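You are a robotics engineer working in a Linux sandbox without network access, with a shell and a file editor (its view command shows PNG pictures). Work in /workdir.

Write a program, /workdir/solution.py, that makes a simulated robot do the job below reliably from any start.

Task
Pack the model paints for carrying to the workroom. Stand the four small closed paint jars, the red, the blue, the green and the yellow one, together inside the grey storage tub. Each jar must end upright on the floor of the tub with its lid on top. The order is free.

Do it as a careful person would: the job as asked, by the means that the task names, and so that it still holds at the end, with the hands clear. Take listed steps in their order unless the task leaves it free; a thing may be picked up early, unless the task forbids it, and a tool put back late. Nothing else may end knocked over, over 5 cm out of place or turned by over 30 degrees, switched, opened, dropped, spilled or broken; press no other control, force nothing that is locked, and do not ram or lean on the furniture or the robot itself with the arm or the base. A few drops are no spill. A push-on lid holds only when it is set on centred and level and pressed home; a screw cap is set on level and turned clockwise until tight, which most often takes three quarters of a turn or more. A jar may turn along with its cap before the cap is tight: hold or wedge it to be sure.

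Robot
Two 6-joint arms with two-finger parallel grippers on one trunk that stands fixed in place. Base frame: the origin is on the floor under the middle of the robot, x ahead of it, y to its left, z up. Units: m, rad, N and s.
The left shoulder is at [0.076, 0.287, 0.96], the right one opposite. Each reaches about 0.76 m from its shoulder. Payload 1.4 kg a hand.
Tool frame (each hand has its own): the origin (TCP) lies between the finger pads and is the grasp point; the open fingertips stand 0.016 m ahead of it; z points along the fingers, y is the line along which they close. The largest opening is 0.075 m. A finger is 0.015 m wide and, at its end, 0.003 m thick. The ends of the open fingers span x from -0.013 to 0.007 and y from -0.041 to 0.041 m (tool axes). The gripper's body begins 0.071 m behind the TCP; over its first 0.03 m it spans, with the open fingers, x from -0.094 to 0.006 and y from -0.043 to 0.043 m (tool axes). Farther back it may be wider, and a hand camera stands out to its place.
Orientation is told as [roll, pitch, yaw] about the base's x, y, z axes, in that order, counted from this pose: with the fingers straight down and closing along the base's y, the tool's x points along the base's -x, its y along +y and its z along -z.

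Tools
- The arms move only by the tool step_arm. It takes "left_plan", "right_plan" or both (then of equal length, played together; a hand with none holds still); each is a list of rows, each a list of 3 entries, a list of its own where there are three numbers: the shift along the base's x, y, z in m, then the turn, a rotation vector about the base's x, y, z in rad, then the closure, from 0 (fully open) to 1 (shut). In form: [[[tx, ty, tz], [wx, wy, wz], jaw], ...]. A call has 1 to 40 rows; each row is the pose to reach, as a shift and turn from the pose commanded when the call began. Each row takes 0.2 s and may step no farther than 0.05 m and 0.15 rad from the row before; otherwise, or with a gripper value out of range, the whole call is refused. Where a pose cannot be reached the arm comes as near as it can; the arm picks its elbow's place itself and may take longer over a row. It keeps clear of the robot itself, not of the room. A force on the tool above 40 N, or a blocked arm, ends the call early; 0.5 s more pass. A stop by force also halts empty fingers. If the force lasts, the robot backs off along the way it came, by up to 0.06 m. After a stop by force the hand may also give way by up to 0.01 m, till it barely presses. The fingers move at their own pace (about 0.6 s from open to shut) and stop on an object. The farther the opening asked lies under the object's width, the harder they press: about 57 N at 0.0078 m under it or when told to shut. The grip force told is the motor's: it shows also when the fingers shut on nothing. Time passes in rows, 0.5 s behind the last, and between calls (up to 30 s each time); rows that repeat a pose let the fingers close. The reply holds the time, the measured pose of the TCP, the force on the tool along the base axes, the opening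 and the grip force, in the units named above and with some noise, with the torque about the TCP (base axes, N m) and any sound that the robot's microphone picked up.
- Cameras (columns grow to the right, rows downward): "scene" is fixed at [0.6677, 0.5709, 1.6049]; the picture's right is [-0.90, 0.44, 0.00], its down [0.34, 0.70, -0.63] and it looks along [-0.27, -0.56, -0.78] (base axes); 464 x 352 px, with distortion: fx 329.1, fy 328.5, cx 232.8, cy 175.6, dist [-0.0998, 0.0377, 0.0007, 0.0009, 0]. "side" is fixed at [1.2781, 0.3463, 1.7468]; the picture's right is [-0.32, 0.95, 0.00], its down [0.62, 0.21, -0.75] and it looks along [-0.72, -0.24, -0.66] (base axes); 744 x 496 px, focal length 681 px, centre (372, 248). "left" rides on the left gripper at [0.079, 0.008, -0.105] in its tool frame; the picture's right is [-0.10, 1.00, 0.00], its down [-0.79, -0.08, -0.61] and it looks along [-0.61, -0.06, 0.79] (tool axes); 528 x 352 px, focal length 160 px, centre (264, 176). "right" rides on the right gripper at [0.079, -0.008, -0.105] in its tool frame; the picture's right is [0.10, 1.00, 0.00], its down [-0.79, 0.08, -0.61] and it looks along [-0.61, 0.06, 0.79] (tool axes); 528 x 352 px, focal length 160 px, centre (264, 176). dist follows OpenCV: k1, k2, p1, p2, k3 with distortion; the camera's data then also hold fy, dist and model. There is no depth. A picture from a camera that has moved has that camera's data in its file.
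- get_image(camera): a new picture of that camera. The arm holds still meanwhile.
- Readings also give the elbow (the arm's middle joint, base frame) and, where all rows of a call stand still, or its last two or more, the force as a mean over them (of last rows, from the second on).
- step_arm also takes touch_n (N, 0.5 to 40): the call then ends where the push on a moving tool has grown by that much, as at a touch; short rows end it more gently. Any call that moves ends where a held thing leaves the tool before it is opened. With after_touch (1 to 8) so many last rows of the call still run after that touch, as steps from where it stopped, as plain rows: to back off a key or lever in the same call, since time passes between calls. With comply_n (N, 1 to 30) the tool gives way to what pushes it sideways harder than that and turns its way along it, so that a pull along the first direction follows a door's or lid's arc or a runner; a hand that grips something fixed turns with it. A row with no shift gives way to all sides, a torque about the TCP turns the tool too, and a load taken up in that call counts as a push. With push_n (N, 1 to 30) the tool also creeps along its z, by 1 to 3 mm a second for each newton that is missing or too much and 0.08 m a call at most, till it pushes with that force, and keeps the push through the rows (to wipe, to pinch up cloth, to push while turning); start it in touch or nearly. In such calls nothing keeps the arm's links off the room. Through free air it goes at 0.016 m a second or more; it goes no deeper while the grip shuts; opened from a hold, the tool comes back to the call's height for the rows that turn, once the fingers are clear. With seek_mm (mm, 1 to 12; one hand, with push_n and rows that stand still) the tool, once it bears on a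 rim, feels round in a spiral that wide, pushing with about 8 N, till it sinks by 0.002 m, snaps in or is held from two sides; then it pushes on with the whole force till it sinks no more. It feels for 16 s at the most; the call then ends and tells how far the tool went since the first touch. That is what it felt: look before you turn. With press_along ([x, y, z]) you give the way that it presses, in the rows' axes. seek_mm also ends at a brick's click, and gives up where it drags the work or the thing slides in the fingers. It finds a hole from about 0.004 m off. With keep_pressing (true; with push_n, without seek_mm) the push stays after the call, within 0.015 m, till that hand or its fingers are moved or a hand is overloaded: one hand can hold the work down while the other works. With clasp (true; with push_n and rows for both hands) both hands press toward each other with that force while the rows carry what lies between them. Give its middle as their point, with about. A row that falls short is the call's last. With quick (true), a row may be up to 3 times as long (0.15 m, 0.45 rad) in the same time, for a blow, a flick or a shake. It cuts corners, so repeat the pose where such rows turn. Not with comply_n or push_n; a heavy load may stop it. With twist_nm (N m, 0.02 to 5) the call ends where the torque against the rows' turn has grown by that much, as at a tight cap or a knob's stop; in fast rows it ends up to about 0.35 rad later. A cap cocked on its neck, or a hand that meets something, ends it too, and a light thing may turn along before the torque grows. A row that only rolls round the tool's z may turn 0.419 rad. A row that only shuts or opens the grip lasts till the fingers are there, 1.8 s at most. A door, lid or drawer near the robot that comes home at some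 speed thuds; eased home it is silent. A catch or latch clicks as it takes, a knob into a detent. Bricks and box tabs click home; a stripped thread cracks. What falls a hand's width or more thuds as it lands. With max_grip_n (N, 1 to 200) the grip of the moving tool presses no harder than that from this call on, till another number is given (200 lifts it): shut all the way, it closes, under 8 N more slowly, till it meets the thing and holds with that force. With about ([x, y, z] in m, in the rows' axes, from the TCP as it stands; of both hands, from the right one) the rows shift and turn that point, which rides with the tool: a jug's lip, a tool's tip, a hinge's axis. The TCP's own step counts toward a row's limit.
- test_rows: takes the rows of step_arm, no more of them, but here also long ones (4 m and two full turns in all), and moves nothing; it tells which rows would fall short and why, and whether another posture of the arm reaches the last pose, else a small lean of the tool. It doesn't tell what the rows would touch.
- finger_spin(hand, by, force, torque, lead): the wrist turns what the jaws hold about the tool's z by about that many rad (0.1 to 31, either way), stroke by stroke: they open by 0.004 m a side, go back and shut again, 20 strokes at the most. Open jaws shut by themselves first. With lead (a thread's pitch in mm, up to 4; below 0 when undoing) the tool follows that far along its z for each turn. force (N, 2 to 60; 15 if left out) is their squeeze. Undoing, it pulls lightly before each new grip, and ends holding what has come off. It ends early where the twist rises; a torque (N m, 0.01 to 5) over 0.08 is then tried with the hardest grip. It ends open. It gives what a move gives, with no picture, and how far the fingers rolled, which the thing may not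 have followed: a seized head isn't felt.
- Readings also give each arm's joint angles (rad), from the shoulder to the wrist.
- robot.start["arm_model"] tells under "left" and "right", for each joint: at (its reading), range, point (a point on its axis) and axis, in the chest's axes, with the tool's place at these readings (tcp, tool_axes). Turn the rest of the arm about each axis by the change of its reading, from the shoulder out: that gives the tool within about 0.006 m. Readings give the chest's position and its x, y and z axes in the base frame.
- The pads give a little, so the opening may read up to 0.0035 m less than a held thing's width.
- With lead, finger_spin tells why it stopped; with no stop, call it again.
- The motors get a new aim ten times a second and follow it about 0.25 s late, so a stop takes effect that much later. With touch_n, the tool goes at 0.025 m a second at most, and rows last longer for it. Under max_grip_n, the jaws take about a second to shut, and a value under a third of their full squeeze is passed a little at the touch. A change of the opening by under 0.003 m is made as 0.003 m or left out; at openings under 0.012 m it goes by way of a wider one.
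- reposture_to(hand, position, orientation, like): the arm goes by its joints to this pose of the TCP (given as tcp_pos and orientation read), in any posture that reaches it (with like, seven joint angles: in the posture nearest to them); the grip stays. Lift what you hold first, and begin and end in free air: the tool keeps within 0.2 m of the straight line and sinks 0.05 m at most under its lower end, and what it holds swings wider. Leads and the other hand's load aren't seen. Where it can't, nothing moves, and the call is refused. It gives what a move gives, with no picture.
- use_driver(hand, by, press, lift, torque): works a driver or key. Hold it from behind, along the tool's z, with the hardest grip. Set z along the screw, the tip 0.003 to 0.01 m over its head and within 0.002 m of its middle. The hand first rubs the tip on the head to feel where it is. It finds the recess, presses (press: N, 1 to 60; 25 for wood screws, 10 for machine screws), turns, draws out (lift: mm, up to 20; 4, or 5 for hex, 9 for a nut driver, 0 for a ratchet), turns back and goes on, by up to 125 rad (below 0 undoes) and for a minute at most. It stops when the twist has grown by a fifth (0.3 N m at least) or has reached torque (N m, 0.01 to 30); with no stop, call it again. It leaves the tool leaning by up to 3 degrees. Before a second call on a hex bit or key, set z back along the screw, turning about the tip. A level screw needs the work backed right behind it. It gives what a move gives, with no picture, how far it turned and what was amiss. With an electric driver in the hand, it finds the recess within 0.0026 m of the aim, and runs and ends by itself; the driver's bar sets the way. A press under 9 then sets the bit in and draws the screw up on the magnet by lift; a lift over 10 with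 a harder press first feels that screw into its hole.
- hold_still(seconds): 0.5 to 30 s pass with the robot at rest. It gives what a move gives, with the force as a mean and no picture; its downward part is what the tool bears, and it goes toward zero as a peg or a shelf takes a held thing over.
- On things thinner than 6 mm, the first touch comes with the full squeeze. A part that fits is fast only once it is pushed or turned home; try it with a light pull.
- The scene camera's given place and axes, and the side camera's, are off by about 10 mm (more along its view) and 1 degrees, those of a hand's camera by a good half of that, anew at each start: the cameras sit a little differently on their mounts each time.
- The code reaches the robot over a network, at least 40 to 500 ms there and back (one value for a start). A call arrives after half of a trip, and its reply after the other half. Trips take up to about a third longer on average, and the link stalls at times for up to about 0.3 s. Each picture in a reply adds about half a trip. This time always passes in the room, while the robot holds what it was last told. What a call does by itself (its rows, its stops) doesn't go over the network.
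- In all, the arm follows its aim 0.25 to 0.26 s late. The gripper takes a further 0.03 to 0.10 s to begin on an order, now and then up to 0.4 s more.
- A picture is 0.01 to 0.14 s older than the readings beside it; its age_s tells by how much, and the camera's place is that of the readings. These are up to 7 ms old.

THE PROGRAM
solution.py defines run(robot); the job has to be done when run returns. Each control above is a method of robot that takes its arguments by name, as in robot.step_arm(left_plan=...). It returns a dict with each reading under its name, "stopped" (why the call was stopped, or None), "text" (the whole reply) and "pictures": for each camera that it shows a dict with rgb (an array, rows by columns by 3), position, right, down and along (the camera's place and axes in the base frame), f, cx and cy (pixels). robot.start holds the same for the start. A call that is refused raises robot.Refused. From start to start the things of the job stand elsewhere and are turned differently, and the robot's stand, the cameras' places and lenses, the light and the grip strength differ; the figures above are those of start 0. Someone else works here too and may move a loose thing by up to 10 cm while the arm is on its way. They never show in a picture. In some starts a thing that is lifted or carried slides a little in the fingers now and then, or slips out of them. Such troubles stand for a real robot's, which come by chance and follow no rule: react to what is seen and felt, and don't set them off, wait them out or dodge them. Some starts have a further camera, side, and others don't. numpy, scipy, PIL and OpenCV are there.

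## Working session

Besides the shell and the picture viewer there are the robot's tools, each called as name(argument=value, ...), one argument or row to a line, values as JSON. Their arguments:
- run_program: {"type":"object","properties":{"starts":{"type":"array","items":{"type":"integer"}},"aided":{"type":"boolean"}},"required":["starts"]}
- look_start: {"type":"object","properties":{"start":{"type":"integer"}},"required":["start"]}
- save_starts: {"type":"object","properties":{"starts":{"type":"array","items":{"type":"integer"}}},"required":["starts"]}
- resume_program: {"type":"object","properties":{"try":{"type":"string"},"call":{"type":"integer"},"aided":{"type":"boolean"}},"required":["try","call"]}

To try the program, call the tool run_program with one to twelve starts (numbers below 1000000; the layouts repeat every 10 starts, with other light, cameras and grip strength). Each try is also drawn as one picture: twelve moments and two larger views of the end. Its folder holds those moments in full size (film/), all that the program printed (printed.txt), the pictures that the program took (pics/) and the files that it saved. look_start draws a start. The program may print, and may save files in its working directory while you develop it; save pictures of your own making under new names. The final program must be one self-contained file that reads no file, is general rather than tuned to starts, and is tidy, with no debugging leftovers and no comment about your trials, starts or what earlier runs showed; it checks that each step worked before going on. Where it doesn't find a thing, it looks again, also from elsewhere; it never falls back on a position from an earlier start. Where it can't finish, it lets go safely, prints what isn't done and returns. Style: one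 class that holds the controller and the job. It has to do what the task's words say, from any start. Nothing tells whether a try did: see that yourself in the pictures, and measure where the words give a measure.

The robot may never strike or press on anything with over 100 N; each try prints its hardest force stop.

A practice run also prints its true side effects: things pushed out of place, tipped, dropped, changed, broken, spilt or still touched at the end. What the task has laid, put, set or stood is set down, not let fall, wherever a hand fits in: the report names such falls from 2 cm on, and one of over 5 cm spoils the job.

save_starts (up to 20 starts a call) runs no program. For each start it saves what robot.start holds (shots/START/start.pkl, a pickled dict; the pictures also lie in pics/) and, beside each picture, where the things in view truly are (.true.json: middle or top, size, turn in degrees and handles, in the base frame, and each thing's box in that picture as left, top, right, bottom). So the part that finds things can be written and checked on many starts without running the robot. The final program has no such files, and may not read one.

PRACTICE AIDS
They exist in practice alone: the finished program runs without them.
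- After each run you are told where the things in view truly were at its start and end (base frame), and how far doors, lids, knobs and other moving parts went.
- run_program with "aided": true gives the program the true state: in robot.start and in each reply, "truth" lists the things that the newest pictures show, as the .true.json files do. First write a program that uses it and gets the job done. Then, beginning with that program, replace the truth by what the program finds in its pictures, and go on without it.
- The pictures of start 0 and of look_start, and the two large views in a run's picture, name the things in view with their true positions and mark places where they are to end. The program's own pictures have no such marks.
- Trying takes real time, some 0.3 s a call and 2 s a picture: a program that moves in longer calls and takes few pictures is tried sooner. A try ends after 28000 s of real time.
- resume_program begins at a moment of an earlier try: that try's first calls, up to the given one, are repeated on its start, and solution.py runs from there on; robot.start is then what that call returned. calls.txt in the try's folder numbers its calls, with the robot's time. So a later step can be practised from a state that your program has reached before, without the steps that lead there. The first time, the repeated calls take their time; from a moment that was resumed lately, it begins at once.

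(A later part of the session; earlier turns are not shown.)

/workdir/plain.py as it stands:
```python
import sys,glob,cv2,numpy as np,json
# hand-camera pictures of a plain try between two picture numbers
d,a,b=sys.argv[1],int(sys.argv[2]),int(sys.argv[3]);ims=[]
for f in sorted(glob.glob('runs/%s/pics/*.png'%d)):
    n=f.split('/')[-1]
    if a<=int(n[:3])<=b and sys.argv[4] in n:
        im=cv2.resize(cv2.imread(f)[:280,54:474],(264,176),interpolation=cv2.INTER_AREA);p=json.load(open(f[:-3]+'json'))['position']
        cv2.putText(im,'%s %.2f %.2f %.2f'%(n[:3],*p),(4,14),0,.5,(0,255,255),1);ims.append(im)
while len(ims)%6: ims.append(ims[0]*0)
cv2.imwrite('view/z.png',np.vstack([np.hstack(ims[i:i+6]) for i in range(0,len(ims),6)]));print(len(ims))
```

View /workdir/view/z.png

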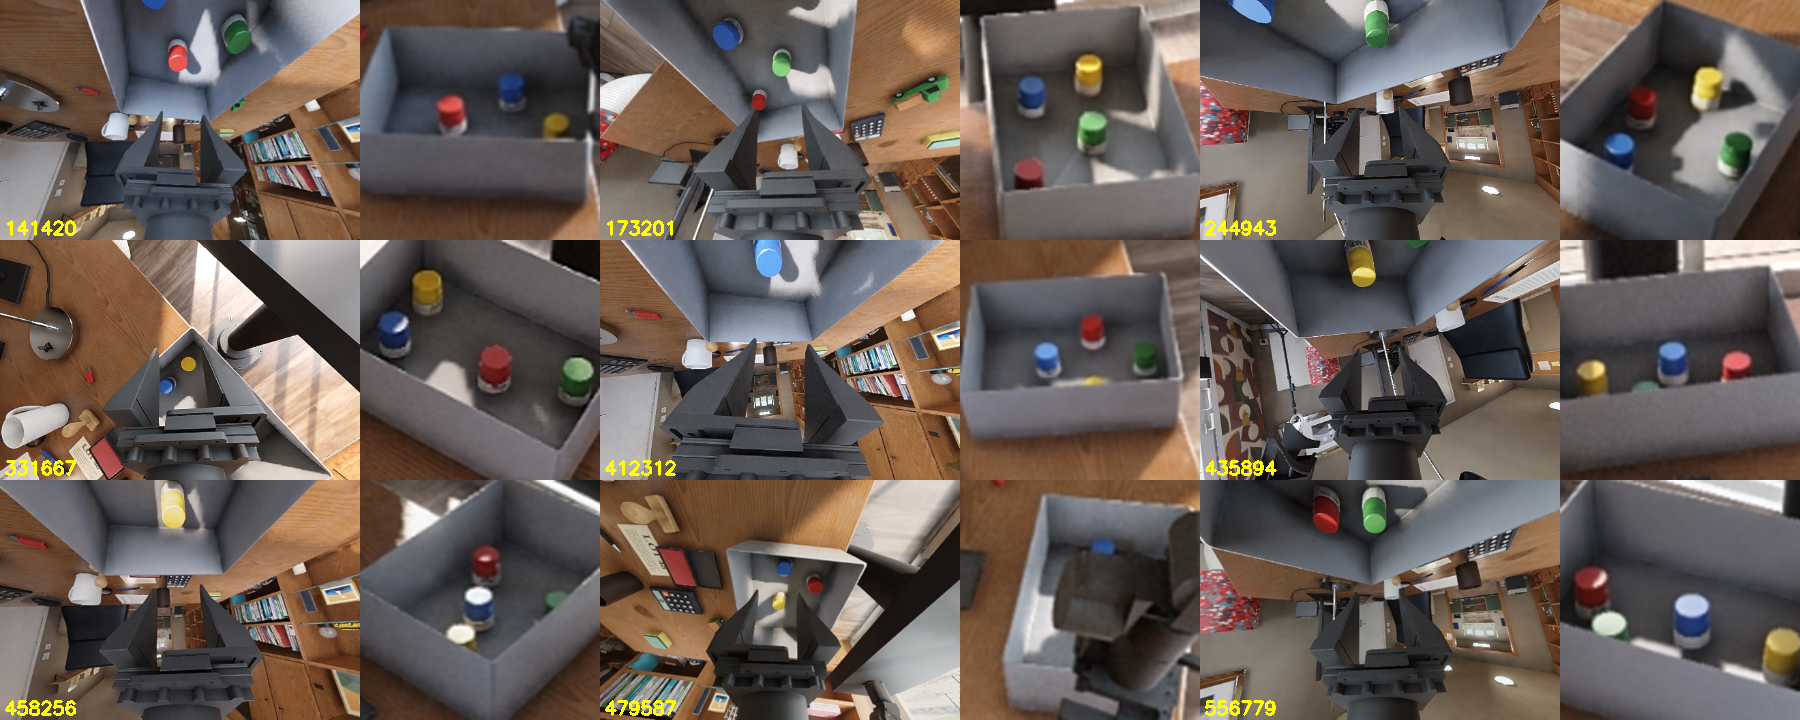

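View /workdir/view/z1.png

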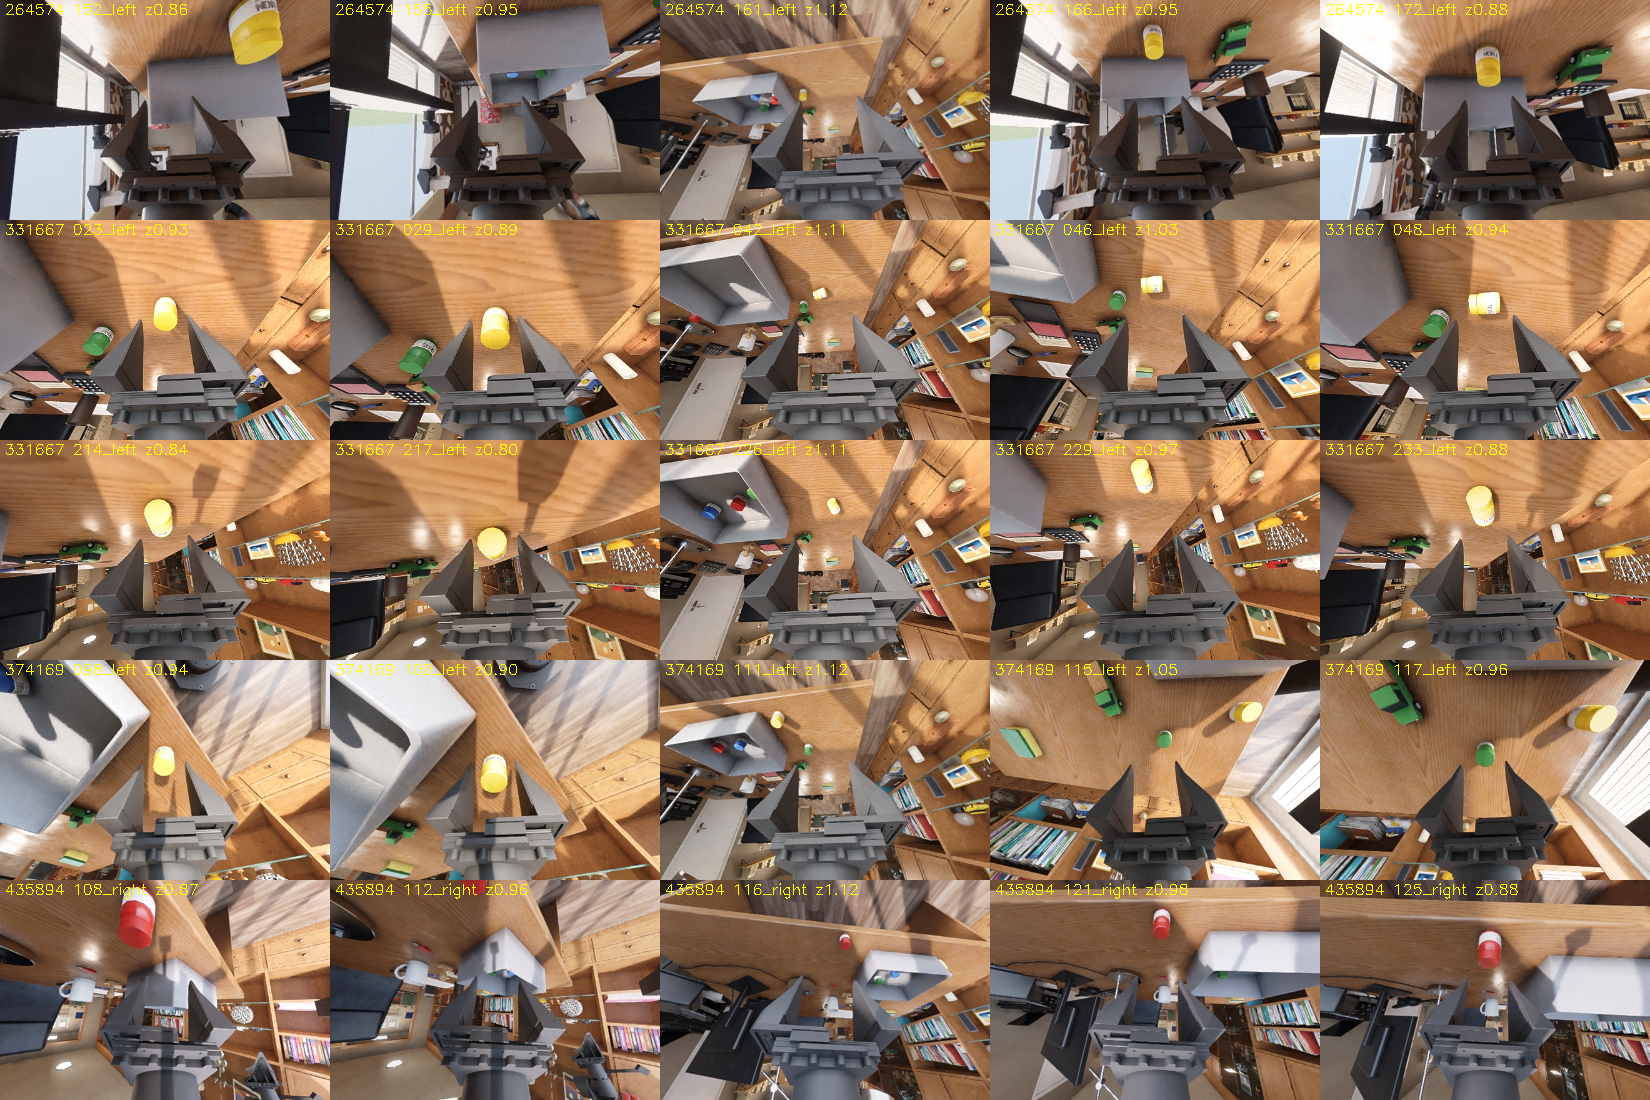

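```bash
cd /workdir && python3 - <<'EOF'
for d in ('018_start374169','017_start331667'):
    L=[l.split() for l in open('runs/%s/calls.txt'%d)]
    for i in range(12,len(L)-6):
        if all(l[3]=='get_image' for l in L[i:i+3]) and L[i-1][3]!='get_image': print(d,[' '.join(l[1:2]+l[3:]) for l in L[i-9:i+1]])
EOF
cmp solution.py final_v6.py && cmp solution.py runs/018_start556779/solution.py && echo same; python3 plain.py 018_start479587 0 170 left
```

```text
018_start374169 ['135.2 get_image', '137.0 step_arm', '137.2 get_image', '139.8 step_arm', '142.4 step_arm', '143.8 step_arm', '145.4 step_arm', '148.2 step_arm', '149.7 step_arm', '149.9 get_image']
017_start331667 ['47.1 step_arm', '47.6 get_image', '50.5 step_arm', '53.4 step_arm', '54.9 step_arm', '56.5 step_arm', '58.2 step_arm', '60.1 step_arm', '61.9 step_arm', '62.3 get_image']
017_start331667 ['339.9 get_image', '342.0 step_arm', '342.4 get_image', '345.3 step_arm', '348.2 step_arm', '350.1 step_arm', '352.3 step_arm', '354.2 step_arm', '355.8 step_arm', '356.2 get_image']
same
18
```

View /workdir/view/z.png

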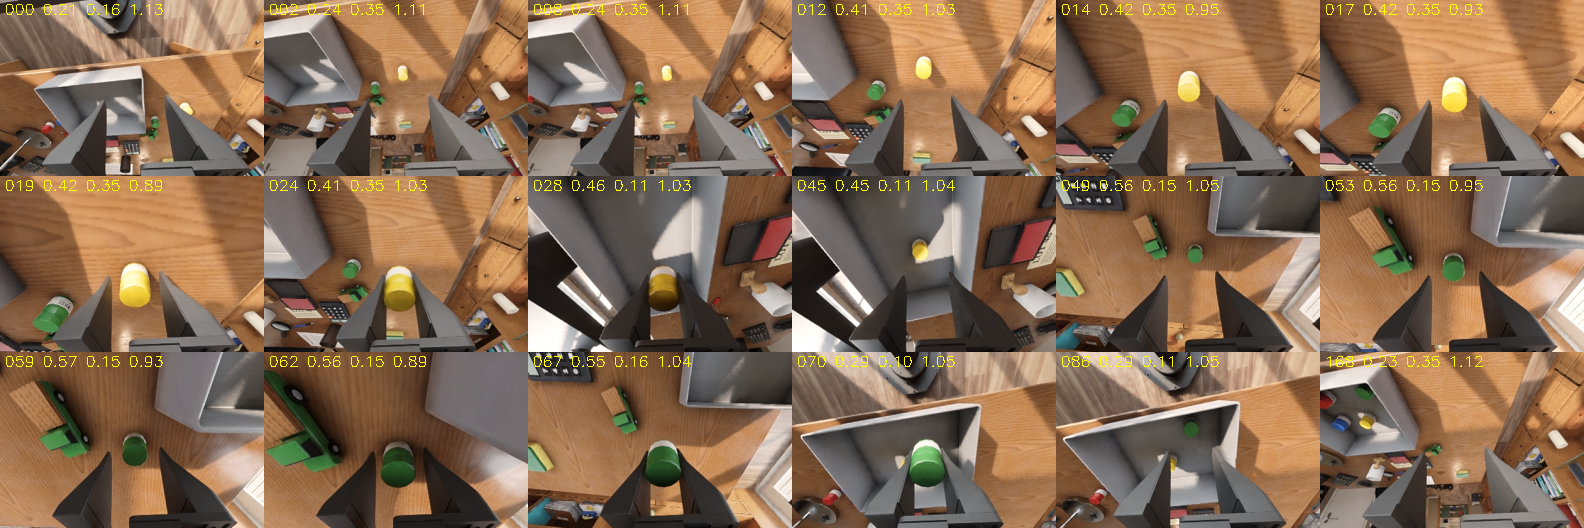

